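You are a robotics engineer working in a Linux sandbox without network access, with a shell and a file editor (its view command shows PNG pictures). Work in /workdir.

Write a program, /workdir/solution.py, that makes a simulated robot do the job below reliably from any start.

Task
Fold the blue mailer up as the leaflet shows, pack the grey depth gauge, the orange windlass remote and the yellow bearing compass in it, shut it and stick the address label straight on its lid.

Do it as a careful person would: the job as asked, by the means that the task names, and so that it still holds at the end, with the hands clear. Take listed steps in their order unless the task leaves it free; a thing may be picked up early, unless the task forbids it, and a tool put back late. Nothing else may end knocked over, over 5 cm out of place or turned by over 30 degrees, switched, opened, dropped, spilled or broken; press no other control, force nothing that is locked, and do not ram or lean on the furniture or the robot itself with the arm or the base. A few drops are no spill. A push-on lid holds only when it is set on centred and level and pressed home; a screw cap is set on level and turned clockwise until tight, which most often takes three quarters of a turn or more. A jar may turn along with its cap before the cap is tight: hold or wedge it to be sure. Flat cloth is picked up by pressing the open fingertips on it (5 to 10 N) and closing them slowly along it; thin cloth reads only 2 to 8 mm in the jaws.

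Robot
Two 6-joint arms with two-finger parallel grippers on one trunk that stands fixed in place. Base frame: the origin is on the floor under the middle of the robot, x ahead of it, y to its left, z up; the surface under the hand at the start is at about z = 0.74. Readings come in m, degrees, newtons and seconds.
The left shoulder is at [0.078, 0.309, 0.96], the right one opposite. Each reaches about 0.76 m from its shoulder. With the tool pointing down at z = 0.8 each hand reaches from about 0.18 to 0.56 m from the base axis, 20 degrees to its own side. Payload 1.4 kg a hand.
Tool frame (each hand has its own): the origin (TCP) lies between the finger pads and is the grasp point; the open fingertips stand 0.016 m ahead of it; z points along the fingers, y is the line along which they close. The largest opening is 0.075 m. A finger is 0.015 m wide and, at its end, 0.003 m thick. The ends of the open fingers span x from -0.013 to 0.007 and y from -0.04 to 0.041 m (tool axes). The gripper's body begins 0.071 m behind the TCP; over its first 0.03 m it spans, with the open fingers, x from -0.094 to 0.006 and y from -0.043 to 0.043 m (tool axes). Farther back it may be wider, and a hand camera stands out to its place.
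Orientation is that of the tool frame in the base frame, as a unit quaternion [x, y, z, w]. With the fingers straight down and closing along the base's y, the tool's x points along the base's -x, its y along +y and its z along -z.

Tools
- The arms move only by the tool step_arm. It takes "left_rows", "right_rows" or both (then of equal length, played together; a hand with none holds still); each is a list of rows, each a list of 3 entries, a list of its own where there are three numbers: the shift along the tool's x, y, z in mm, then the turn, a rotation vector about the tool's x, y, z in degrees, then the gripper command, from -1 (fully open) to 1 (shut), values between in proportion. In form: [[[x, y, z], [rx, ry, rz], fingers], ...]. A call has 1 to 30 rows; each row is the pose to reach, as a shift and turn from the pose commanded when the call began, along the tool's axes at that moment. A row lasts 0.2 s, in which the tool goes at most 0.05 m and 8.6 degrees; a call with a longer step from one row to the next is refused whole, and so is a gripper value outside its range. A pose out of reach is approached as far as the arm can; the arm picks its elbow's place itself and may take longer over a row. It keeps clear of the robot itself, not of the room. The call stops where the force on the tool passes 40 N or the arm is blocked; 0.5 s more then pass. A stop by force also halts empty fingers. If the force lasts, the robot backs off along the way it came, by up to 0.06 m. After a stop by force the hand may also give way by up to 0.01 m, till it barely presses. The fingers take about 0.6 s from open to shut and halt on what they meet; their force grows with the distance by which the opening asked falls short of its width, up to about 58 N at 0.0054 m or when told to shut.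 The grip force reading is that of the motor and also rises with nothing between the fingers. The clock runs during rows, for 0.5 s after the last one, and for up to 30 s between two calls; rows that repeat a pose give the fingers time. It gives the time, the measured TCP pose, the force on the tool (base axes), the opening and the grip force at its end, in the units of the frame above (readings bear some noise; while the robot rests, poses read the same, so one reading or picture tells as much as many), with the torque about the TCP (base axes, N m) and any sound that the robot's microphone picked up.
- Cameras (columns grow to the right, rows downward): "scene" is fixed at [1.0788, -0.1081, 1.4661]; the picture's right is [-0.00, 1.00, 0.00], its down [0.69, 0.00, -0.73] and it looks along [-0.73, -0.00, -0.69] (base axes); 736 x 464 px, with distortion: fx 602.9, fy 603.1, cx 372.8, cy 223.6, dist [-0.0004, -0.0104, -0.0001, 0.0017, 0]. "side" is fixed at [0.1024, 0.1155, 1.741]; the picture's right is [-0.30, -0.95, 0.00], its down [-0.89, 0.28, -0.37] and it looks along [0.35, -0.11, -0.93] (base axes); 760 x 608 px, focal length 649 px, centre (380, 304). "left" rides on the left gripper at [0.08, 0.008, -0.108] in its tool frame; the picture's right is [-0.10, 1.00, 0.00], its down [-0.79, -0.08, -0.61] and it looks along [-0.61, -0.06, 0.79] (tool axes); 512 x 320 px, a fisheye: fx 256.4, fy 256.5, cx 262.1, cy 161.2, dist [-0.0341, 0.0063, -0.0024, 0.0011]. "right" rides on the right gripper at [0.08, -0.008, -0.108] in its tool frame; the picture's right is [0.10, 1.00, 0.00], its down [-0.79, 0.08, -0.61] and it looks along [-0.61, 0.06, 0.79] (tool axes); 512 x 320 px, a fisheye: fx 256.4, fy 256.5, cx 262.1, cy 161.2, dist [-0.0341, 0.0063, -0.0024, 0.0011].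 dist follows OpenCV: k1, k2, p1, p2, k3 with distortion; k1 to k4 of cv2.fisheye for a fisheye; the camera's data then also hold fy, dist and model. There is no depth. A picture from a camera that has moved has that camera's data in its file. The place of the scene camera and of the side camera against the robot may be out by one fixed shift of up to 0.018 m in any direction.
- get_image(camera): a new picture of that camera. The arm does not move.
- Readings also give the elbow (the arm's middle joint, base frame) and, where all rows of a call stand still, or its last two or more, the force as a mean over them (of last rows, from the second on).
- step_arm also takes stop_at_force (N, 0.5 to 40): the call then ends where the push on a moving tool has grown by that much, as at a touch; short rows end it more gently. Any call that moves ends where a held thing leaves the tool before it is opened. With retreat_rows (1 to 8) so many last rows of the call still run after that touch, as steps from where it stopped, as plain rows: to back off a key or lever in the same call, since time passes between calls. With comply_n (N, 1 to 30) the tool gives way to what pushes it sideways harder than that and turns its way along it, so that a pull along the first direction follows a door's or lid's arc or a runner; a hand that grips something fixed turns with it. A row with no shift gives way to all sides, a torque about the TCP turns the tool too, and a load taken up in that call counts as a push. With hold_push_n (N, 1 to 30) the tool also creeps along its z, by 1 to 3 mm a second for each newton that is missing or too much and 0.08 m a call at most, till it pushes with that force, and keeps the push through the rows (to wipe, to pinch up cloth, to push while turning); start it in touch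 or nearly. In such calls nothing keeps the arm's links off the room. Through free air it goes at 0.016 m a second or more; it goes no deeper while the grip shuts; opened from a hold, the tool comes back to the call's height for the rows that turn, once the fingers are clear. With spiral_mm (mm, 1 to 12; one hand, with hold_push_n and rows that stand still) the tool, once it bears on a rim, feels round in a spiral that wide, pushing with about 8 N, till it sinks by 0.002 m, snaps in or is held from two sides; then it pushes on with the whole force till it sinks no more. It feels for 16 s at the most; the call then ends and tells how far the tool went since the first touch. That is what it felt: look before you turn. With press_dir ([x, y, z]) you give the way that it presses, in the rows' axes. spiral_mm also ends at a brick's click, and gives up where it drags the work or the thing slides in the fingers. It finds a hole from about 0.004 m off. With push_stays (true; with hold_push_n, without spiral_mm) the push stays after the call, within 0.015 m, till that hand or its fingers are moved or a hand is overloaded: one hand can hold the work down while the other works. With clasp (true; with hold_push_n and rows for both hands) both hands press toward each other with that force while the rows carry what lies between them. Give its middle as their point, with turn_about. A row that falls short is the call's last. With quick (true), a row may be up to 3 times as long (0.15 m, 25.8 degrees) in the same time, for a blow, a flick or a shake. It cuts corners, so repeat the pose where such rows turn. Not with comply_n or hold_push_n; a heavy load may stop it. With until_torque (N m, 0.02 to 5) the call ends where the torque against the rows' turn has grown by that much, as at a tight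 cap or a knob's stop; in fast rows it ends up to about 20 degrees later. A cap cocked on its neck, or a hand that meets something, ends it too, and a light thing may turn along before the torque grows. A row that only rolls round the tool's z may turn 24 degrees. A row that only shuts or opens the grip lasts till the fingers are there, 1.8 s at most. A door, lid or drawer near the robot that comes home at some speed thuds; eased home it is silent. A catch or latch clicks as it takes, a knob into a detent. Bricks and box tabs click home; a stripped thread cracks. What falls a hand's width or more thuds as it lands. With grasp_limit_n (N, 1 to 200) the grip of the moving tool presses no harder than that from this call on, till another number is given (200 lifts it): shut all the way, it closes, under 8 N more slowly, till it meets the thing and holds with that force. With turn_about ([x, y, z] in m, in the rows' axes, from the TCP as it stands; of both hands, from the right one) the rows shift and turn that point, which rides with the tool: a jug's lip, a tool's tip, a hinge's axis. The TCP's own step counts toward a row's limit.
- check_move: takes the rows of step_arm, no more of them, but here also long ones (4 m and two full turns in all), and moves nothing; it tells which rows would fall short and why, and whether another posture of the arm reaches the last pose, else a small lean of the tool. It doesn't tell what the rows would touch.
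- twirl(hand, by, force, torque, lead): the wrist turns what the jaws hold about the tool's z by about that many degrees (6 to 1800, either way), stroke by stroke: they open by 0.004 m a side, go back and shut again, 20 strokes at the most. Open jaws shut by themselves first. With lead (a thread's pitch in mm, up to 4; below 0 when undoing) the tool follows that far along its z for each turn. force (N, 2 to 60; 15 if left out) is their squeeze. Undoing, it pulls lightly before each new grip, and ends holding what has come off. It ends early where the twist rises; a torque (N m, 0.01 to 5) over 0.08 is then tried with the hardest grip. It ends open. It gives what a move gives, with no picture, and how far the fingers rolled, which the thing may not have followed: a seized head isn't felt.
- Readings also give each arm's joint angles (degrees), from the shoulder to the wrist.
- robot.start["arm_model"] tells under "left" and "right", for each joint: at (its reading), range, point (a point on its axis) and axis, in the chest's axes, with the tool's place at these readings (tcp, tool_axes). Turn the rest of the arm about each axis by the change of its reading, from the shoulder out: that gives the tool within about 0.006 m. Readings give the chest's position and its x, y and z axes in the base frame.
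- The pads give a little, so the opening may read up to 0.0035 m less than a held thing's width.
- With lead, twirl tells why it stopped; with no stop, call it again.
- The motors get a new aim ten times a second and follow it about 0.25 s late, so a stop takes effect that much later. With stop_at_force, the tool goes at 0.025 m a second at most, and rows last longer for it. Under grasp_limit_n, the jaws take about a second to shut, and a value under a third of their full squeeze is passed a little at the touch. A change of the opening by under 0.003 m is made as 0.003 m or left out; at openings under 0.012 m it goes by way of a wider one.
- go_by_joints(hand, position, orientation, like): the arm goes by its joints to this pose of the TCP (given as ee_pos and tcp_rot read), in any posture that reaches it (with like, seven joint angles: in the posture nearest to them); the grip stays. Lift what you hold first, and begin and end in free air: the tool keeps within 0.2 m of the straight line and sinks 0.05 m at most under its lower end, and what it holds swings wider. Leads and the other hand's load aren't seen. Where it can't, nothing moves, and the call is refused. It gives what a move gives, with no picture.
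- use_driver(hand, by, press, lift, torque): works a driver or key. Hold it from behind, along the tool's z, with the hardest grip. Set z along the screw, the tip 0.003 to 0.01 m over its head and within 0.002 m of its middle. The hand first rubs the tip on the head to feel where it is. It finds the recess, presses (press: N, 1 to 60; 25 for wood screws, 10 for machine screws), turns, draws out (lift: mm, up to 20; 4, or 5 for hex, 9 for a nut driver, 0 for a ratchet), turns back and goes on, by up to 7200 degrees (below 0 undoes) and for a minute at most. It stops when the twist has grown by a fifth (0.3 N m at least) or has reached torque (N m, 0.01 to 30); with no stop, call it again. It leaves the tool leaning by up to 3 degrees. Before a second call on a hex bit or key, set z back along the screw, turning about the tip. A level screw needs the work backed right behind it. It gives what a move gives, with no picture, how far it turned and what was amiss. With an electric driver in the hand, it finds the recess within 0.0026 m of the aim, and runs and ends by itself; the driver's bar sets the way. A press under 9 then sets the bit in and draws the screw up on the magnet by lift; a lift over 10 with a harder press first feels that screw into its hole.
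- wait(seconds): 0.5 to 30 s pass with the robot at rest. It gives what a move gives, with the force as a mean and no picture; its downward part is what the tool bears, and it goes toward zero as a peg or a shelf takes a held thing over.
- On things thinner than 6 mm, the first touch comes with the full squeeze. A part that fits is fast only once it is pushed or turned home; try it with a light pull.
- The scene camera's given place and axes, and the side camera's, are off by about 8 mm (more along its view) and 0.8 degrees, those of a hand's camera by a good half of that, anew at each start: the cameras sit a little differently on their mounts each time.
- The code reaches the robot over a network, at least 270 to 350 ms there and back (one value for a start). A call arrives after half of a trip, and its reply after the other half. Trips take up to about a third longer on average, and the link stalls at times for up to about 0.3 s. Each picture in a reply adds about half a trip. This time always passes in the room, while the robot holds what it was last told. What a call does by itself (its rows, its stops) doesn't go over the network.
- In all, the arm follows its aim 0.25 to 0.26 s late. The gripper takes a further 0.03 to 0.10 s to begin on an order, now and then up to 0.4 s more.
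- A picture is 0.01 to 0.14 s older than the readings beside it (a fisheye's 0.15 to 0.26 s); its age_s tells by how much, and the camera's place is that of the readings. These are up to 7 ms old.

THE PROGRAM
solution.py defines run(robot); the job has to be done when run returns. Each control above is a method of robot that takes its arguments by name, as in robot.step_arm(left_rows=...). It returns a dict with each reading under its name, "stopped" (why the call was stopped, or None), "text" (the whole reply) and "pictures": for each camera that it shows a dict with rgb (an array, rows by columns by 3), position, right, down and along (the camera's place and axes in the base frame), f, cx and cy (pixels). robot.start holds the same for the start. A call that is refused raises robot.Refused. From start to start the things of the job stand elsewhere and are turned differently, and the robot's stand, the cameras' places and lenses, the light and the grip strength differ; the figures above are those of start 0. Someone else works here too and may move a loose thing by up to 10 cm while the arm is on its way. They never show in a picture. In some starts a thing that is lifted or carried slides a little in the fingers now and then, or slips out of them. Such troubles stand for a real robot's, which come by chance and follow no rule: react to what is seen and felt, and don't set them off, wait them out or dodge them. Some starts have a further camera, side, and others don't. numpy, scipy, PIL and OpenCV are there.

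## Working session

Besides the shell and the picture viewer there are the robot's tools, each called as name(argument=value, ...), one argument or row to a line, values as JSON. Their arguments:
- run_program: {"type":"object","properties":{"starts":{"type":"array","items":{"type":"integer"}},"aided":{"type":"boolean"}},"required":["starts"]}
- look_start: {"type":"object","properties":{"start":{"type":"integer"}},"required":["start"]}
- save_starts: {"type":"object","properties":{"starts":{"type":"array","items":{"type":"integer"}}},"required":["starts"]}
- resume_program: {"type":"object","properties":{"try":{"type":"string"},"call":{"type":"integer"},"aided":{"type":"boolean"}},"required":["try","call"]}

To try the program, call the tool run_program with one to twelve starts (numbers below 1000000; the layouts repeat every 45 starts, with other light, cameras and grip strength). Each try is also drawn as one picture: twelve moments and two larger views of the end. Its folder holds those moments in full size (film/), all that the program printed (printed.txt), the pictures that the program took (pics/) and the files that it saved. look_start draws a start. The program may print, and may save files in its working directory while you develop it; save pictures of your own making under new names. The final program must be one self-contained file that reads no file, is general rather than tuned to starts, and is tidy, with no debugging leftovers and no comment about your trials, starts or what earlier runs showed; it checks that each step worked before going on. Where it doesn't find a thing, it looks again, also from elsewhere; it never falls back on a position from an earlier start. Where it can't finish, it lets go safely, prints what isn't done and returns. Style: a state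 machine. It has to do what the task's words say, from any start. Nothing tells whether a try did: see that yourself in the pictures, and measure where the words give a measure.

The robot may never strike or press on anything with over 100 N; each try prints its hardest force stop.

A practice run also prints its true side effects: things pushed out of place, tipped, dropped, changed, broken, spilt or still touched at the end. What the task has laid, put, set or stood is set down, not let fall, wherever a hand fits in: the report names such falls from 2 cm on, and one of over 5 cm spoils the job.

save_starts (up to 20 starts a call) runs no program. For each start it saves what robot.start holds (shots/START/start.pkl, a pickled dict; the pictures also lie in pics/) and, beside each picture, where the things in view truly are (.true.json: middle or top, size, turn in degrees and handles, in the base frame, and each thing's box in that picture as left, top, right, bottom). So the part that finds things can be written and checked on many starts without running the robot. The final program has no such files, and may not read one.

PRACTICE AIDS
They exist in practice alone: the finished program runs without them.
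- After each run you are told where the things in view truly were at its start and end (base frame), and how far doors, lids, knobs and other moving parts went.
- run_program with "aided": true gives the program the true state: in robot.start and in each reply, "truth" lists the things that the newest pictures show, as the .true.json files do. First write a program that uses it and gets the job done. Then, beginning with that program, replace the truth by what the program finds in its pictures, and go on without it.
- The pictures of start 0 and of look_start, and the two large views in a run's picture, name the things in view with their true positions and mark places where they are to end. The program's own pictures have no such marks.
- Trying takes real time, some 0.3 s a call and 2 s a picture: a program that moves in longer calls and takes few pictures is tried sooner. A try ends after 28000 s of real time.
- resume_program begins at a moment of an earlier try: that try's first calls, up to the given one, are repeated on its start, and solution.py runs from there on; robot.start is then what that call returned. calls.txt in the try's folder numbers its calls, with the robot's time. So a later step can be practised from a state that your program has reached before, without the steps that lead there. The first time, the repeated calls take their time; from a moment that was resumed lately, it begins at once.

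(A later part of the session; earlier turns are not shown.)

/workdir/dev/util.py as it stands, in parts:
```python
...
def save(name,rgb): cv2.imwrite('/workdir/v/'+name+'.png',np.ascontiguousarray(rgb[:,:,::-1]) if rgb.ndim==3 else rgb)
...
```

run_program(
  starts=[148,149,150,151,152,153,154,155],
)

```text
start 148: the program ran to its end; ended at 2287 s after 985 calls; force stops 0; side effects: none; picture: runs/087_start148/film.png
truly, at the start (base frame, m): blue mailer middle [0.437, -0.214, 0.741], turned -68.0 degrees; grey depth gauge middle [0.661, 0.117, 0.758], turned -94.0 degrees; blue mailer inside top [0.44, -0.212, 0.743], turned -68.0 degrees; orange windlass remote middle [0.571, 0.118, 0.758], turned -87.0 degrees; yellow bearing compass middle [0.486, 0.12, 0.758], turned -91.0 degrees; address label middle [0.611, -0.441, 0.815], turned -124.0 degrees; blue mailer front wall middle [0.349, -0.25, 0.741], turned to 0.0 degrees (shut 90.0, open 0.0); blue mailer right front ear middle [0.398, -0.367, 0.741], turned to -0.0 degrees (shut 90.0, open 0.0); blue mailer left front ear middle [0.302, -0.131, 0.741], turned to -0.0 degrees (shut 90.0, open 0.0); blue mailer right outer wall middle [0.488, -0.341, 0.741], turned to 0.0 degrees (shut 90.0, open 0.0); blue mailer right wall top middle [0.502, -0.375, 0.741], turned to 0.0 degrees (shut 90.0, open 0.0); blue mailer left outer wall middle [0.385, -0.087, 0.741], turned to 0.0 degrees (shut 90.0, open 0.0); blue mailer back wall middle [0.525, -0.178, 0.741], turned to -0.0 degrees (shut 90.0, open 0.0); blue mailer right inner wall middle [0.516, -0.408, 0.741], turned to 0.0 degrees (shut 90.0, open 0.0); blue mailer left wall top middle [0.371, -0.053, 0.741], turned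 to 0.0 degrees (shut 90.0, open 0.0); blue mailer right back ear middle [0.571, -0.297, 0.741], turned to 0.0 degrees (shut 90.0, open 0.0)
truly, at the end (base frame, m): blue mailer middle [0.361, -0.1, 0.741], turned -88.0 degrees; grey depth gauge middle [0.365, -0.044, 0.752], turned -1.0 degrees; blue mailer inside top [0.365, -0.1, 0.743], turned -88.0 degrees; orange windlass remote middle [0.37, -0.104, 0.752], turned 3.0 degrees; yellow bearing compass middle [0.373, -0.158, 0.752], turned -132.0 degrees; address label middle [0.36, -0.117, 0.808], turned -88.0 degrees; blue mailer right wall top middle [0.364, -0.2, 0.809], turned to 80.3 degrees (shut 90.0, open 0.0); blue mailer right front ear middle [0.33, -0.201, 0.774], turned to 89.6 degrees (shut 90.0, open 0.0); blue mailer right outer wall middle [0.365, -0.203, 0.775], turned to 89.7 degrees (shut 90.0, open 0.0); blue mailer right inner wall middle [0.364, -0.196, 0.777], turned to 99.0 degrees (shut 90.0, open 0.0); blue mailer right lid wing middle [0.365, -0.191, 0.781], turned to 91.4 degrees (shut 90.0, open 0.0); blue mailer right back ear middle [0.398, -0.199, 0.773], turned to 89.6 degrees (shut 90.0, open 0.0); blue mailer lid middle [0.361, -0.1, 0.806], turned to 91.1 degrees (shut 90.0, open 0.0); blue mailer front wall middle [0.299, -0.102, 0.775], turned to 89.3 degrees (shut 90.0, open 0.0); blue mailer tuck flap middle [0.302, -0.102, 0.774], turned to 88.5 degrees (shut 90.0, open 0.0); blue mailer back wall middle [0.421, -0.097, 0.775], turned to 91.1 degrees (shut 90.0, open 0.0)
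truly, parts that move: blue mailer front wall turns from 90 (shut) to 0 (open) degrees: 0 at the start, 0 to 147.2 on the way, 89.3 at the end; blue mailer right front ear turns from 90 (shut) to 0 (open) degrees: -0 at the start, -13.4 to 147.4 on the way, 89.6 at the end; blue mailer left front ear turns from 90 (shut) to 0 (open) degrees: -0 at the start, -28.2 to 146.9 on the way, 89.5 at the end; blue mailer right outer wall turns from 90 (shut) to 0 (open) degrees: 0 at the start, -0.1 to 90.4 on the way, 89.7 at the end; blue mailer right wall top turns from 90 (shut) to 0 (open) degrees: 0 at the start, -0.6 to 99.4 on the way, 80.3 at the end; blue mailer left outer wall turns from 90 (shut) to 0 (open) degrees: 0 at the start, 0 to 90.4 on the way, 89.6 at the end; blue mailer back wall turns from 90 (shut) to 0 (open) degrees: -0 at the start, -0 to 91.1 on the way, 91.1 at the end; blue mailer right inner wall turns from 90 (shut) to 0 (open) degrees: 0 at the start, 0 to 108.4 on the way, 99 at the end
The mailer is folded, packed, shut and labelled.

start 149: the program ran to its end; ended at 2558 s after 1122 calls; force stops 0; side effects: none; picture: runs/087_start149/film.png
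truly, at the start (base frame, m): blue mailer middle [0.394, -0.033, 0.741], turned -76.0 degrees; grey depth gauge middle [0.628, 0.269, 0.758], turned -97.0 degrees; blue mailer inside top [0.397, -0.032, 0.743], turned -76.0 degrees; orange windlass remote middle [0.538, 0.275, 0.758], turned -90.0 degrees; yellow bearing compass middle [0.454, 0.281, 0.758], turned -94.0 degrees; address label middle [0.533, -0.335, 0.815], turned -53.0 degrees; blue mailer right front ear middle [0.334, -0.18, 0.741], turned to -0.0 degrees (shut 90.0, open 0.0); blue mailer front wall middle [0.302, -0.057, 0.741], turned to 0.0 degrees (shut 90.0, open 0.0); blue mailer right outer wall middle [0.427, -0.166, 0.741], turned to 0.0 degrees (shut 90.0, open 0.0); blue mailer right wall top middle [0.436, -0.202, 0.741], turned to 0.0 degrees (shut 90.0, open 0.0); blue mailer right inner wall middle [0.445, -0.237, 0.741], turned to 0.0 degrees (shut 90.0, open 0.0); blue mailer left front ear middle [0.271, 0.067, 0.741], turned to -0.0 degrees (shut 90.0, open 0.0); blue mailer right back ear middle [0.516, -0.134, 0.741], turned to 0.0 degrees (shut 90.0, open 0.0); blue mailer back wall middle [0.486, -0.01, 0.741], turned to -0.0 degrees (shut 90.0, open 0.0); blue mailer left outer wall middle [0.36, 0.099, 0.741], turned to 0.0 degrees (shut 90.0, open 0.0); blue mailer left wall top middle [0.351, 0.135, 0.741], turned to 0.0 degrees (shut 90.0, open 0.0)
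truly, at the end (base frame, m): blue mailer middle [0.394, -0.069, 0.741], turned -89.0 degrees; grey depth gauge middle [0.411, -0.013, 0.752], turned -178.0 degrees; blue mailer inside top [0.398, -0.069, 0.743], turned -89.0 degrees; orange windlass remote middle [0.397, -0.065, 0.752], turned 3.0 degrees; yellow bearing compass middle [0.408, -0.128, 0.752], turned -169.0 degrees; address label middle [0.394, -0.089, 0.808], turned -89.0 degrees; blue mailer right wall top middle [0.395, -0.169, 0.809], turned to 80.3 degrees (shut 90.0, open 0.0); blue mailer right front ear middle [0.361, -0.17, 0.774], turned to 89.6 degrees (shut 90.0, open 0.0); blue mailer right outer wall middle [0.396, -0.172, 0.775], turned to 89.7 degrees (shut 90.0, open 0.0); blue mailer right inner wall middle [0.395, -0.165, 0.777], turned to 99.0 degrees (shut 90.0, open 0.0); blue mailer right lid wing middle [0.396, -0.161, 0.781], turned to 90.9 degrees (shut 90.0, open 0.0); blue mailer right back ear middle [0.429, -0.169, 0.773], turned to 89.6 degrees (shut 90.0, open 0.0); label feeder middle [0.563, -0.313, 0.777], turned -53.0 degrees; instrument board middle [0.544, 0.275, 0.744], turned -94.0 degrees; blue mailer lid middle [0.394, -0.069, 0.806], turned to 91.1 degrees (shut 90.0, open 0.0); blue mailer front wall middle [0.332, -0.07, 0.775], turned to 89.2 degrees (shut 90.0, open 0.0)
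truly, parts that move: blue mailer right front ear turns from 90 (shut) to 0 (open) degrees: -0 at the start, -68.9 to 146.7 on the way, 89.6 at the end; blue mailer front wall turns from 90 (shut) to 0 (open) degrees: 0 at the start, 0 to 158.2 on the way, 89.2 at the end; blue mailer right outer wall turns from 90 (shut) to 0 (open) degrees: 0 at the start, -2.2 to 90.4 on the way, 89.7 at the end; blue mailer right wall top turns from 90 (shut) to 0 (open) degrees: 0 at the start, -0.6 to 99.3 on the way, 80.3 at the end; blue mailer right inner wall turns from 90 (shut) to 0 (open) degrees: 0 at the start, 0 to 110.5 on the way, 99 at the end; blue mailer left front ear turns from 90 (shut) to 0 (open) degrees: -0 at the start, -68.9 to 145.8 on the way, 89.5 at the end; blue mailer right back ear turns from 90 (shut) to 0 (open) degrees: 0 at the start, 0 to 146.7 on the way, 89.6 at the end; blue mailer back wall turns from 90 (shut) to 0 (open) degrees: -0 at the start, -0.1 to 91.1 on the way, 91.1 at the end
Setback at "lift the back": the fingers hold nothing
Setback at "lay the item": stopped in row 5 (left hand): the held thing left the tool; the commanded pose is now the measured one
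The orange windlass remote has slipped out of the fingers.
The mailer is folded, packed, shut and labelled.

start 150: the program ran to its end; ended at 2196 s after 963 calls; force stops 0; side effects: none; picture: runs/087_start150/film.png
truly, at the start (base frame, m): blue mailer middle [0.242, -0.06, 0.741], turned -91.0 degrees; grey depth gauge middle [0.408, 0.19, 0.758], turned 85.0 degrees; blue mailer inside top [0.246, -0.061, 0.743], turned -91.0 degrees; orange windlass remote middle [0.498, 0.188, 0.758], turned 92.0 degrees; yellow bearing compass middle [0.583, 0.186, 0.758], turned 89.0 degrees; address label middle [0.417, -0.497, 0.815], turned -68.0 degrees; blue mailer right back ear middle [0.333, -0.19, 0.741], turned to 0.0 degrees (shut 90.0, open 0.0); blue mailer right lid wing middle [0.428, -0.181, 0.741], turned to 0.0 degrees (shut 90.0, open 0.0); blue mailer right outer wall middle [0.239, -0.197, 0.741], turned to 0.0 degrees (shut 90.0, open 0.0); blue mailer right wall top middle [0.238, -0.234, 0.741], turned to 0.0 degrees (shut 90.0, open 0.0); blue mailer back wall middle [0.337, -0.062, 0.741], turned to -0.0 degrees (shut 90.0, open 0.0); blue mailer right inner wall middle [0.237, -0.271, 0.741], turned to 0.0 degrees (shut 90.0, open 0.0); blue mailer lid middle [0.43, -0.064, 0.741], turned to -0.0 degrees (shut 90.0, open 0.0); blue mailer right front ear middle [0.145, -0.186, 0.741], turned to -0.0 degrees (shut 90.0, open 0.0); blue mailer tuck flap middle [0.52, -0.066, 0.741], turned to -0.0 degrees (shut 90.0, open 0.0); blue mailer front wall middle [0.147, -0.058, 0.741], turned to 0.0 degrees (shut 90.0, open 0.0)
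truly, at the end (base frame, m): address label middle [0.314, -0.033, 0.808], turned 63.0 degrees; label feeder middle [0.452, -0.483, 0.777], turned -68.0 degrees; teal crew t-shirt middle [0.522, 0.408, 0.773], its own corners (two of the hem, then the upper outer ends) [[0.488, 0.296, 0.751], [0.579, 0.402, 0.746], [0.565, 0.416, 0.758], [0.448, 0.368, 0.745]], the middle of its top edge [0.551, 0.47, 0.749], 19% lying open; blue mailer right wall top middle [0.277, -0.104, 0.809], turned to 80.2 degrees (shut 90.0, open 0.0); white washing basket middle [0.53, 0.399, 0.77], turned 0.0 degrees; blue mailer right outer wall middle [0.275, -0.107, 0.775], turned to 89.7 degrees (shut 90.0, open 0.0); blue mailer right inner wall middle [0.278, -0.1, 0.777], turned to 99.1 degrees (shut 90.0, open 0.0); blue mailer left wall top middle [0.372, 0.073, 0.809], turned to 83.2 degrees (shut 90.0, open 0.0); instrument board middle [0.493, 0.188, 0.744], turned 89.0 degrees; blue mailer left outer wall middle [0.373, 0.076, 0.775], turned to 89.6 degrees (shut 90.0, open 0.0); blue mailer left lid wing middle [0.368, 0.065, 0.781], turned to 90.6 degrees (shut 90.0, open 0.0); blue mailer back wall middle [0.378, -0.044, 0.775], turned to 91.1 degrees (shut 90.0, open 0.0); blue mailer lid middle [0.324, -0.016, 0.806], turned to 91.1 degrees (shut 90.0, open 0.0); blue mailer front wall middle [0.27, 0.014, 0.775], turned to 89.2 degrees (shut 90.0, open 0.0)
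truly, parts that move: blue mailer right back ear turns from 90 (shut) to 0 (open) degrees: 0 at the start, 0 to 145 on the way, 89.6 at the end; blue mailer right lid wing turns from 90 (shut) to 0 (open) degrees: 0 at the start, 0 to 153.3 on the way, 89.3 at the end; blue mailer right outer wall turns from 90 (shut) to 0 (open) degrees: 0 at the start, -0.1 to 90.4 on the way, 89.7 at the end; blue mailer right wall top turns from 90 (shut) to 0 (open) degrees: 0 at the start, -0.2 to 99.6 on the way, 80.2 at the end; blue mailer back wall turns from 90 (shut) to 0 (open) degrees: -0 at the start, -0.3 to 91.1 on the way, 91.1 at the end; blue mailer right inner wall turns from 90 (shut) to 0 (open) degrees: 0 at the start, 0 to 108.2 on the way, 99.1 at the end; blue mailer lid turns from 90 (shut) to 0 (open) degrees: -0 at the start, -1.7 to 91.1 on the way, 91.1 at the end; blue mailer right front ear turns from 90 (shut) to 0 (open) degrees: -0 at the start, -27.9 to 146.7 on the way, 89.6 at the end
Setback at "lay the item": stopped in row 7 (left hand): the held thing left the tool; the commanded pose is now the measured one
The yellow bearing compass has slipped out of the fingers.
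Setback at "fetch an item": stopped in row 4 (left hand): the held thing left the tool; the commanded pose is now the measured one
The yellow bearing compass has slipped out of the fingers.
Setback at "shut the lid": there is no room for the hands
The mailer is folded, packed, shut and labelled.

start 151: the program ran to its end; ended at 2423 s after 1066 calls; force stops 0; side effects: none; picture: runs/087_start151/film.png
truly, at the start (base frame, m): blue mailer middle [0.303, -0.057, 0.741], turned -93.0 degrees; grey depth gauge middle [0.535, 0.328, 0.758], turned -96.0 degrees; blue mailer inside top [0.307, -0.057, 0.743], turned -93.0 degrees; orange windlass remote middle [0.445, 0.333, 0.758], turned -89.0 degrees; yellow bearing compass middle [0.36, 0.337, 0.758], turned -93.0 degrees; address label middle [0.421, -0.294, 0.815], turned -79.0 degrees; blue mailer left inner wall middle [0.314, 0.153, 0.741], turned to 0.0 degrees (shut 90.0, open 0.0); blue mailer left wall top middle [0.312, 0.117, 0.741], turned to 0.0 degrees (shut 90.0, open 0.0); blue mailer back wall middle [0.398, -0.061, 0.741], turned to -0.0 degrees (shut 90.0, open 0.0); blue mailer left outer wall middle [0.31, 0.08, 0.741], turned to 0.0 degrees (shut 90.0, open 0.0); blue mailer right outer wall middle [0.296, -0.193, 0.741], turned to 0.0 degrees (shut 90.0, open 0.0); blue mailer left back ear middle [0.403, 0.066, 0.741], turned to 0.0 degrees (shut 90.0, open 0.0); blue mailer front wall middle [0.208, -0.052, 0.741], turned to 0.0 degrees (shut 90.0, open 0.0); instrument board middle [0.45, 0.333, 0.744], turned -93.0 degrees; blue mailer right back ear middle [0.39, -0.189, 0.741], turned to 0.0 degrees (shut 90.0, open 0.0); blue mailer right wall top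 middle [0.294, -0.23, 0.741], turned to 0.0 degrees (shut 90.0, open 0.0)
truly, at the end (base frame, m): blue mailer middle [0.359, -0.022, 0.741], turned -77.0 degrees; grey depth gauge middle [0.354, 0.031, 0.752], turned -169.0 degrees; blue mailer inside top [0.363, -0.021, 0.743], turned -77.0 degrees; orange windlass remote middle [0.358, -0.023, 0.752], turned 12.0 degrees; yellow bearing compass middle [0.378, -0.08, 0.752], turned -89.0 degrees; address label middle [0.361, -0.045, 0.808], turned -78.0 degrees; label feeder middle [0.458, -0.287, 0.777], turned -79.0 degrees; instrument board middle [0.45, 0.333, 0.744], turned -93.0 degrees; blue mailer right wall top middle [0.381, -0.12, 0.809], turned to 80.5 degrees (shut 90.0, open 0.0); blue mailer right front ear middle [0.347, -0.127, 0.774], turned to 89.6 degrees (shut 90.0, open 0.0); blue mailer right outer wall middle [0.381, -0.123, 0.775], turned to 89.7 degrees (shut 90.0, open 0.0); blue mailer right inner wall middle [0.38, -0.116, 0.777], turned to 98.8 degrees (shut 90.0, open 0.0); blue mailer right lid wing middle [0.379, -0.111, 0.781], turned to 91.8 degrees (shut 90.0, open 0.0); blue mailer left wall top middle [0.337, 0.076, 0.809], turned to 83.3 degrees (shut 90.0, open 0.0); blue mailer right back ear middle [0.413, -0.112, 0.773], turned to 89.6 degrees (shut 90.0, open 0.0); blue mailer left outer wall middle [0.336, 0.079, 0.775], turned to 89.6 degrees (shut 90.0, open 0.0)
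truly, parts that move: blue mailer left inner wall turns from 90 (shut) to 0 (open) degrees: 0 at the start, 0 to 110.2 on the way, 96 at the end; blue mailer left wall top turns from 90 (shut) to 0 (open) degrees: 0 at the start, -0.4 to 99.4 on the way, 83.3 at the end; blue mailer back wall turns from 90 (shut) to 0 (open) degrees: -0 at the start, -0.4 to 91.1 on the way, 91.1 at the end; blue mailer left outer wall turns from 90 (shut) to 0 (open) degrees: 0 at the start, 0 to 90.4 on the way, 89.6 at the end; blue mailer right outer wall turns from 90 (shut) to 0 (open) degrees: 0 at the start, -0.1 to 90.4 on the way, 89.7 at the end; blue mailer left back ear turns from 90 (shut) to 0 (open) degrees: 0 at the start, 0 to 145.8 on the way, 89.6 at the end; blue mailer front wall turns from 90 (shut) to 0 (open) degrees: 0 at the start, 0 to 147.6 on the way, 89.2 at the end; blue mailer right back ear turns from 90 (shut) to 0 (open) degrees: 0 at the start, 0 to 146.3 on the way, 89.6 at the end
The mailer is folded, packed, shut and labelled.

start 152: the program ran to its end; ended at 3084 s after 1364 calls; force stops 4, the hardest at 45 N; side effects: none; picture: runs/087_start152/film.png
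truly, at the start (base frame, m): blue mailer middle [0.394, -0.206, 0.741], turned -64.0 degrees; grey depth gauge middle [0.665, 0.111, 0.758], turned -97.0 degrees; blue mailer inside top [0.397, -0.204, 0.743], turned -64.0 degrees; orange windlass remote middle [0.575, 0.117, 0.758], turned -90.0 degrees; yellow bearing compass middle [0.49, 0.122, 0.758], turned -94.0 degrees; address label middle [0.564, -0.504, 0.815], turned -96.0 degrees; blue mailer right front ear middle [0.367, -0.362, 0.741], turned to -0.0 degrees (shut 90.0, open 0.0); blue mailer front wall middle [0.309, -0.248, 0.741], turned to 0.0 degrees (shut 90.0, open 0.0); blue mailer right wall top middle [0.471, -0.361, 0.741], turned to 0.0 degrees (shut 90.0, open 0.0); blue mailer right inner wall middle [0.487, -0.394, 0.741], turned to 0.0 degrees (shut 90.0, open 0.0); blue mailer right outer wall middle [0.455, -0.328, 0.741], turned to 0.0 degrees (shut 90.0, open 0.0); teal crew t-shirt middle [0.672, 0.356, 0.774], its own corners (two of the hem, then the upper outer ends) [[0.638, 0.245, 0.751], [0.729, 0.351, 0.746], [0.715, 0.364, 0.758], [0.598, 0.317, 0.745]], the middle of its top edge [0.701, 0.419, 0.749], 19% lying open; white washing basket middle [0.68, 0.348, 0.77], turned 0.0 degrees; label feeder middle [0.602, -0.508, 0.777], turned -96.0 degrees
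truly, at the end (base frame, m): blue mailer middle [0.365, -0.107, 0.741], turned -91.0 degrees; grey depth gauge middle [0.371, -0.054, 0.752], turned -2.0 degrees; blue mailer inside top [0.369, -0.107, 0.743], turned -91.0 degrees; orange windlass remote middle [0.373, -0.119, 0.752], turned 4.0 degrees; yellow bearing compass middle [0.369, -0.168, 0.752], turned -140.0 degrees; address label middle [0.36, -0.128, 0.808], turned -89.0 degrees; blue mailer right wall top middle [0.364, -0.207, 0.809], turned to 82.8 degrees (shut 90.0, open 0.0); blue mailer right front ear middle [0.329, -0.207, 0.774], turned to 89.5 degrees (shut 90.0, open 0.0); blue mailer right outer wall middle [0.363, -0.211, 0.775], turned to 89.6 degrees (shut 90.0, open 0.0); blue mailer right inner wall middle [0.364, -0.204, 0.776], turned to 96.5 degrees (shut 90.0, open 0.0); blue mailer right lid wing middle [0.364, -0.182, 0.788], turned to 132.8 degrees (shut 90.0, open 0.0); blue mailer right back ear middle [0.397, -0.208, 0.773], turned to 89.6 degrees (shut 90.0, open 0.0); blue mailer lid middle [0.365, -0.107, 0.806], turned to 91.2 degrees (shut 90.0, open 0.0); blue mailer front wall middle [0.303, -0.106, 0.775], turned to 89.4 degrees (shut 90.0, open 0.0); blue mailer tuck flap middle [0.306, -0.106, 0.774], turned to 88.4 degrees (shut 90.0, open 0.0); blue mailer back wall middle [0.426, -0.108, 0.775], turned to 91.0 degrees (shut 90.0, open 0.0)
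truly, parts that move: blue mailer right front ear turns from 90 (shut) to 0 (open) degrees: -0 at the start, -25.7 to 146.9 on the way, 89.5 at the end; blue mailer front wall turns from 90 (shut) to 0 (open) degrees: 0 at the start, 0 to 145.7 on the way, 89.4 at the end; blue mailer right wall top turns from 90 (shut) to 0 (open) degrees: 0 at the start, -3.6 to 99.2 on the way, 82.8 at the end; blue mailer right inner wall turns from 90 (shut) to 0 (open) degrees: 0 at the start, -33.7 to 108.8 on the way, 96.5 at the end; blue mailer right outer wall turns from 90 (shut) to 0 (open) degrees: 0 at the start, 0 to 90.8 on the way, 89.6 at the end; blue mailer left wall top turns from 90 (shut) to 0 (open) degrees: 0 at the start, -0.3 to 98.9 on the way, 88.7 at the end; blue mailer left inner wall turns from 90 (shut) to 0 (open) degrees: 0 at the start, 0 to 107.2 on the way, 90.7 at the end; blue mailer left outer wall turns from 90 (shut) to 0 (open) degrees: 0 at the start, -0.1 to 90.4 on the way, 89.6 at the end
Setback at "lock the walls": stopped in row 2 (right hand): the force on the tool passed its limit at 40 N (the readings are from after the stop); the commanded pose is now the measured one
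Setback at "lock the walls": stopped in row 2 (right hand): the force on the tool passed its limit at 45 N (the readings are from after the stop); the commanded pose is now the measured one
Setback at "lock the walls": stopped in row 2 (right hand): the force on the tool passed its limit at 42 N (the readings are from after the stop); the commanded pose is now the measured one
Setback at "lock the walls": stopped in row 3 (right hand): the force on the tool passed its limit at 40 N (the readings are from after the stop); the commanded pose is now the measured one
Setback at "lay the item": the mailer has moved
Setback at "fold the lid flaps": the fingers hold nothing
The mailer is folded, packed, shut and labelled.

start 153: the program ran to its end; ended at 2337 s after 1025 calls; force stops 0; side effects: none; picture: runs/087_start153/film.png
truly, at the start (base frame, m): blue mailer middle [0.271, -0.075, 0.741], turned -71.0 degrees; grey depth gauge middle [0.532, 0.238, 0.758], turned -91.0 degrees; blue mailer inside top [0.275, -0.074, 0.743], turned -71.0 degrees; orange windlass remote middle [0.443, 0.234, 0.758], turned -84.0 degrees; yellow bearing compass middle [0.358, 0.231, 0.758], turned -88.0 degrees; address label middle [0.408, -0.404, 0.815], turned -86.0 degrees; blue mailer front wall middle [0.181, -0.106, 0.741], turned to 0.0 degrees (shut 90.0, open 0.0); blue mailer left back ear middle [0.317, 0.076, 0.741], turned to 0.0 degrees (shut 90.0, open 0.0); blue mailer back wall middle [0.361, -0.044, 0.741], turned to -0.0 degrees (shut 90.0, open 0.0); blue mailer left inner wall middle [0.202, 0.123, 0.741], turned to 0.0 degrees (shut 90.0, open 0.0); blue mailer left wall top middle [0.213, 0.089, 0.741], turned to 0.0 degrees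 (shut 90.0, open 0.0); blue mailer left lid wing middle [0.411, 0.098, 0.741], turned to 0.0 degrees (shut 90.0, open 0.0); blue mailer left outer wall middle [0.226, 0.054, 0.741], turned to 0.0 degrees (shut 90.0, open 0.0); blue mailer right outer wall middle [0.316, -0.204, 0.741], turned to 0.0 degrees (shut 90.0, open 0.0); blue mailer left front ear middle [0.14, 0.014, 0.741], turned to -0.0 degrees (shut 90.0, open 0.0); blue mailer right front ear middle [0.225, -0.226, 0.741], turned to -0.0 degrees (shut 90.0, open 0.0)
truly, at the end (base frame, m): blue mailer middle [0.351, -0.01, 0.741], turned -74.0 degrees; grey depth gauge middle [0.346, 0.046, 0.752], turned -168.0 degrees; blue mailer inside top [0.354, -0.008, 0.743], turned -74.0 degrees; orange windlass remote middle [0.357, -0.005, 0.752], turned 18.0 degrees; yellow bearing compass middle [0.375, -0.062, 0.752], turned -140.0 degrees; address label middle [0.354, -0.028, 0.808], turned -75.0 degrees; label feeder middle [0.446, -0.401, 0.777], turned -86.0 degrees; instrument board middle [0.448, 0.234, 0.744], turned -88.0 degrees; teal crew t-shirt middle [0.522, 0.456, 0.774], its own corners (two of the hem, then the upper outer ends) [[0.488, 0.345, 0.751], [0.579, 0.451, 0.746], [0.565, 0.464, 0.758], [0.448, 0.417, 0.745]], the middle of its top edge [0.551, 0.519, 0.749], 19% lying open; blue mailer left wall top middle [0.324, 0.087, 0.809], turned to 82.1 degrees (shut 90.0, open 0.0); blue mailer right wall top middle [0.378, -0.106, 0.809], turned to 81.6 degrees (shut 90.0, open 0.0); blue mailer right front ear middle [0.345, -0.115, 0.774], turned to 89.6 degrees (shut 90.0, open 0.0); white washing basket middle [0.53, 0.448, 0.77], turned 0.0 degrees; blue mailer left back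 ear middle [0.356, 0.096, 0.773], turned to 89.6 degrees (shut 90.0, open 0.0); blue mailer left outer wall middle [0.323, 0.09, 0.775], turned to 89.6 degrees (shut 90.0, open 0.0); blue mailer right outer wall middle [0.378, -0.109, 0.775], turned to 89.6 degrees (shut 90.0, open 0.0)
truly, parts that move: blue mailer front wall turns from 90 (shut) to 0 (open) degrees: 0 at the start, 0 to 146.2 on the way, 89.3 at the end; blue mailer left back ear turns from 90 (shut) to 0 (open) degrees: 0 at the start, 0 to 150.3 on the way, 89.6 at the end; blue mailer back wall turns from 90 (shut) to 0 (open) degrees: -0 at the start, -0.1 to 91.1 on the way, 91.1 at the end; blue mailer left inner wall turns from 90 (shut) to 0 (open) degrees: 0 at the start, 0 to 110.4 on the way, 97.2 at the end; blue mailer left wall top turns from 90 (shut) to 0 (open) degrees: 0 at the start, -0.3 to 99.2 on the way, 82.1 at the end; blue mailer left lid wing turns from 90 (shut) to 0 (open) degrees: 0 at the start, 0 to 156.2 on the way, 92.5 at the end; blue mailer left outer wall turns from 90 (shut) to 0 (open) degrees: 0 at the start, 0 to 90.4 on the way, 89.6 at the end; blue mailer right outer wall turns from 90 (shut) to 0 (open) degrees: 0 at the start, 0 to 90.4 on the way, 89.6 at the end
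The mailer is folded, packed, shut and labelled.

start 154: the program ran to its end; ended at 2165 s after 939 calls; force stops 0; side effects: none; picture: runs/087_start154/film.png
truly, at the start (base frame, m): blue mailer middle [0.254, -0.177, 0.741], turned -91.0 degrees; grey depth gauge middle [0.529, 0.148, 0.758], turned -104.0 degrees; blue mailer inside top [0.258, -0.177, 0.743], turned -91.0 degrees; orange windlass remote middle [0.441, 0.166, 0.758], turned -97.0 degrees; yellow bearing compass middle [0.358, 0.182, 0.758], turned -101.0 degrees; address label middle [0.404, -0.41, 0.815], turned -103.0 degrees; blue mailer left inner wall middle [0.259, 0.033, 0.741], turned to 0.0 degrees (shut 90.0, open 0.0); blue mailer back wall middle [0.35, -0.179, 0.741], turned to -0.0 degrees (shut 90.0, open 0.0); blue mailer left wall top middle [0.258, -0.003, 0.741], turned to 0.0 degrees (shut 90.0, open 0.0); blue mailer left outer wall middle [0.257, -0.04, 0.741], turned to 0.0 degrees (shut 90.0, open 0.0); blue mailer right back ear middle [0.345, -0.306, 0.741], turned to 0.0 degrees (shut 90.0, open 0.0); blue mailer lid middle [0.443, -0.181, 0.741], turned to -0.0 degrees (shut 90.0, open 0.0); blue mailer left back ear middle [0.351, -0.051, 0.741], turned to 0.0 degrees (shut 90.0, open 0.0); blue mailer right outer wall middle [0.252, -0.314, 0.741], turned to 0.0 degrees (shut 90.0, open 0.0); blue mailer left front ear middle [0.163, -0.047, 0.741], turned to -0.0 degrees (shut 90.0, open 0.0); blue mailer right lid wing middle [0.441, -0.298, 0.741], turned to 0.0 degrees (shut 90.0, open 0.0)
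truly, at the end (base frame, m): blue mailer middle [0.361, -0.03, 0.741], turned -91.0 degrees; grey depth gauge middle [0.371, 0.026, 0.752], turned -5.0 degrees; blue mailer inside top [0.365, -0.03, 0.743], turned -91.0 degrees; orange windlass remote middle [0.361, -0.026, 0.752], turned 2.0 degrees; yellow bearing compass middle [0.374, -0.088, 0.752], turned -171.0 degrees; address label middle [0.359, -0.051, 0.808], turned -90.0 degrees; label feeder middle [0.441, -0.419, 0.777], turned -103.0 degrees; blue mailer right wall top middle [0.36, -0.13, 0.809], turned to 81.3 degrees (shut 90.0, open 0.0); teal crew t-shirt middle [0.522, 0.406, 0.774], its own corners (two of the hem, then the upper outer ends) [[0.488, 0.295, 0.751], [0.579, 0.401, 0.746], [0.565, 0.414, 0.758], [0.448, 0.367, 0.745]], the middle of its top edge [0.551, 0.469, 0.749], 19% lying open; blue mailer right front ear middle [0.326, -0.13, 0.774], turned to 89.6 degrees (shut 90.0, open 0.0); blue mailer right outer wall middle [0.36, -0.134, 0.775], turned to 89.7 degrees (shut 90.0, open 0.0); blue mailer right inner wall middle [0.36, -0.126, 0.777], turned to 98.0 degrees (shut 90.0, open 0.0); white washing basket middle [0.53, 0.398, 0.77], turned 0.0 degrees; blue mailer right lid wing middle [0.361, -0.121, 0.781], turned to 92.3 degrees (shut 90.0, open 0.0); blue mailer right back ear middle [0.393, -0.131, 0.773], turned to 89.6 degrees (shut 90.0, open 0.0); instrument board middle [0.446, 0.165, 0.744], turned -101.0 degrees
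truly, parts that move: blue mailer left inner wall turns from 90 (shut) to 0 (open) degrees: 0 at the start, 0 to 111.1 on the way, 96 at the end; blue mailer back wall turns from 90 (shut) to 0 (open) degrees: -0 at the start, -0.3 to 91.1 on the way, 91.1 at the end; blue mailer left wall top turns from 90 (shut) to 0 (open) degrees: 0 at the start, -0.3 to 95.4 on the way, 83.4 at the end; blue mailer left outer wall turns from 90 (shut) to 0 (open) degrees: 0 at the start, -0.1 to 90.4 on the way, 89.6 at the end; blue mailer right back ear turns from 90 (shut) to 0 (open) degrees: 0 at the start, 0 to 147 on the way, 89.6 at the end; blue mailer lid turns from 90 (shut) to 0 (open) degrees: -0 at the start, -2.2 to 91.1 on the way, 91.1 at the end; blue mailer left back ear turns from 90 (shut) to 0 (open) degrees: 0 at the start, 0 to 149.8 on the way, 89.6 at the end; blue mailer right outer wall turns from 90 (shut) to 0 (open) degrees: 0 at the start, -0.1 to 90.4 on the way, 89.7 at the end
The mailer is folded, packed, shut and labelled.

start 155: the program ran to its end; ended at 2230 s after 993 calls; force stops 0; side effects: none; picture: runs/087_start155/film.png
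truly, at the start (base frame, m): blue mailer middle [0.293, -0.112, 0.741], turned -81.0 degrees; grey depth gauge middle [0.589, 0.168, 0.758], turned -95.0 degrees; blue mailer inside top [0.297, -0.112, 0.743], turned -81.0 degrees; orange windlass remote middle [0.499, 0.171, 0.758], turned -88.0 degrees; yellow bearing compass middle [0.414, 0.174, 0.758], turned -92.0 degrees; address label middle [0.45, -0.398, 0.815], turned -108.0 degrees; blue mailer right back ear middle [0.407, -0.223, 0.741], turned to 0.0 degrees (shut 90.0, open 0.0); blue mailer right outer wall middle [0.316, -0.247, 0.741], turned to 0.0 degrees (shut 90.0, open 0.0); blue mailer right wall top middle [0.322, -0.284, 0.741], turned to 0.0 degrees (shut 90.0, open 0.0); blue mailer back wall middle [0.387, -0.097, 0.741], turned to -0.0 degrees (shut 90.0, open 0.0); blue mailer right inner wall middle [0.328, -0.319, 0.741], turned to 0.0 degrees (shut 90.0, open 0.0); blue mailer right lid wing middle [0.499, -0.197, 0.741], turned to 0.0 degrees (shut 90.0, open 0.0); blue mailer right front ear middle [0.222, -0.253, 0.741], turned to -0.0 degrees (shut 90.0, open 0.0); blue mailer lid middle [0.479, -0.081, 0.741], turned to -0.0 degrees (shut 90.0, open 0.0); blue mailer front wall middle [0.2, -0.128, 0.741], turned to 0.0 degrees (shut 90.0, open 0.0); label feeder middle [0.486, -0.409, 0.777], turned -108.0 degrees
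truly, at the end (base frame, m): blue mailer middle [0.362, -0.038, 0.741], turned -91.0 degrees; grey depth gauge middle [0.379, 0.017, 0.752], turned -6.0 degrees; blue mailer inside top [0.366, -0.038, 0.743], turned -91.0 degrees; orange windlass remote middle [0.371, -0.035, 0.752], turned 1.0 degrees; yellow bearing compass middle [0.361, -0.094, 0.752], turned -143.0 degrees; address label middle [0.36, -0.059, 0.808], turned -90.0 degrees; label feeder middle [0.486, -0.409, 0.777], turned -108.0 degrees; blue mailer right wall top middle [0.36, -0.138, 0.809], turned to 80.6 degrees (shut 90.0, open 0.0); blue mailer right outer wall middle [0.36, -0.142, 0.775], turned to 89.7 degrees (shut 90.0, open 0.0); blue mailer right front ear middle [0.326, -0.137, 0.774], turned to 89.6 degrees (shut 90.0, open 0.0); blue mailer right inner wall middle [0.36, -0.134, 0.777], turned to 98.7 degrees (shut 90.0, open 0.0); blue mailer right lid wing middle [0.361, -0.13, 0.781], turned to 91.2 degrees (shut 90.0, open 0.0); blue mailer right back ear middle [0.393, -0.139, 0.773], turned to 89.6 degrees (shut 90.0, open 0.0); teal crew t-shirt middle [0.572, 0.406, 0.774], its own corners (two of the hem, then the upper outer ends) [[0.538, 0.295, 0.751], [0.629, 0.401, 0.746], [0.615, 0.414, 0.758], [0.498, 0.367, 0.745]], the middle of its top edge [0.601, 0.469, 0.749], 19% lying open; white washing basket middle [0.58, 0.398, 0.77], turned 0.0 degrees; blue mailer left wall top middle [0.365, 0.062, 0.809], turned to 81.8 degrees (shut 90.0, open 0.0)
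truly, parts that move: blue mailer right back ear turns from 90 (shut) to 0 (open) degrees: 0 at the start, 0 to 147.5 on the way, 89.6 at the end; blue mailer right outer wall turns from 90 (shut) to 0 (open) degrees: 0 at the start, -0.1 to 90.4 on the way, 89.7 at the end; blue mailer right wall top turns from 90 (shut) to 0 (open) degrees: 0 at the start, -0.5 to 99.4 on the way, 80.6 at the end; blue mailer back wall turns from 90 (shut) to 0 (open) degrees: -0 at the start, -0 to 91.1 on the way, 91.1 at the end; blue mailer right inner wall turns from 90 (shut) to 0 (open) degrees: 0 at the start, 0 to 110 on the way, 98.7 at the end; blue mailer right lid wing turns from 90 (shut) to 0 (open) degrees: 0 at the start, 0 to 153.1 on the way, 91.2 at the end; blue mailer right front ear turns from 90 (shut) to 0 (open) degrees: -0 at the start, -17.6 to 147.2 on the way, 89.6 at the end; blue mailer lid turns from 90 (shut) to 0 (open) degrees: -0 at the start, -2.6 to 91.2 on the way, 91.1 at the end
The mailer is folded, packed, shut and labelled.
```

```bash
cd /workdir/runs; cmp 087_start148/solution.py ../solution.py && echo same; python3 - <<'E'
from PIL import Image, ImageDraw
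import glob
R=['086_start146','086_start147']+['087_start%d'%i for i in range(148,156)]
im=Image.new('RGB',(5*400,2*2*250))
for k,r in enumerate(R):
    f=sorted(glob.glob(r+'/film/*.png'))[-1]; a=Image.open(f).convert('RGB').resize((400,250)); ImageDraw.Draw(a).text((4,4),r,fill=(255,255,0)); im.paste(a,((k%5)*400,(k//5)*500))
    P=sorted((p for p in glob.glob(r+'/pics/*.png') if 'left' in p or 'right' in p),key=lambda p:int(p.split('/')[-1].split('_')[0]))
    im.paste(Image.open(P[-1]).convert('RGB').resize((400,250)),((k%5)*400,(k//5)*500+250))
im.save('/tmp/ends.png')
E
cd ../dev; sed -n '/def labelling/,/def clear_away/p' p70_job.py | head -5; grep -n "LABELLING\|LABEL_SPOT" p*.py
```

```text
same
    def labelling(self):
        def build(across, askew, pitch, flip, about, slope):
            shut = self.mailer.folded({'lid': 90, 'tuck': 90})
            steps = fetching(peel(shut, self.places['label'], across, askew, pitch, flip),
                             apply_label(shut, label_held(across, askew, pitch, flip), about, slope))
p58_label.py:5:LABEL_SPOT, LABEL_HOLD, LABEL_DROOP = (0.0, -0.02, 0.0703), -0.035, 6
p58_label.py:39:    spot = mailer.place @ frame(turn(Z, 90 + 90 * sign(about)), LABEL_SPOT)
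p70_job.py:9:LABELLING = [(-0.028, 0.028), (-100, 100), (0, 40), EITHER, EITHER, (8, 40)]
p70_job.py:425:        return Errand('right', build, LABELLING)
p70_job.py:509:        worker = self.plan(Errand('right', lambda *p: apply_label(self.mailer, self.grip, *p), LABELLING[4:]), self.posture('left'))
p70_job.py:532:        place = shift(*(held[:2, 3]), TABLE + LABEL_SPOT[2]) @ frame(turn(Z, yaw_of(held)))
p70_job.py:542:        spot = self.mailer.place @ shift(*LABEL_SPOT)
p70_job.py:544:        place, match = refine(views, LABEL, self.mailer.place @ shift(*LABEL_SPOT), (0.02, 0.02, 15), self.random, other=('blue',))
```

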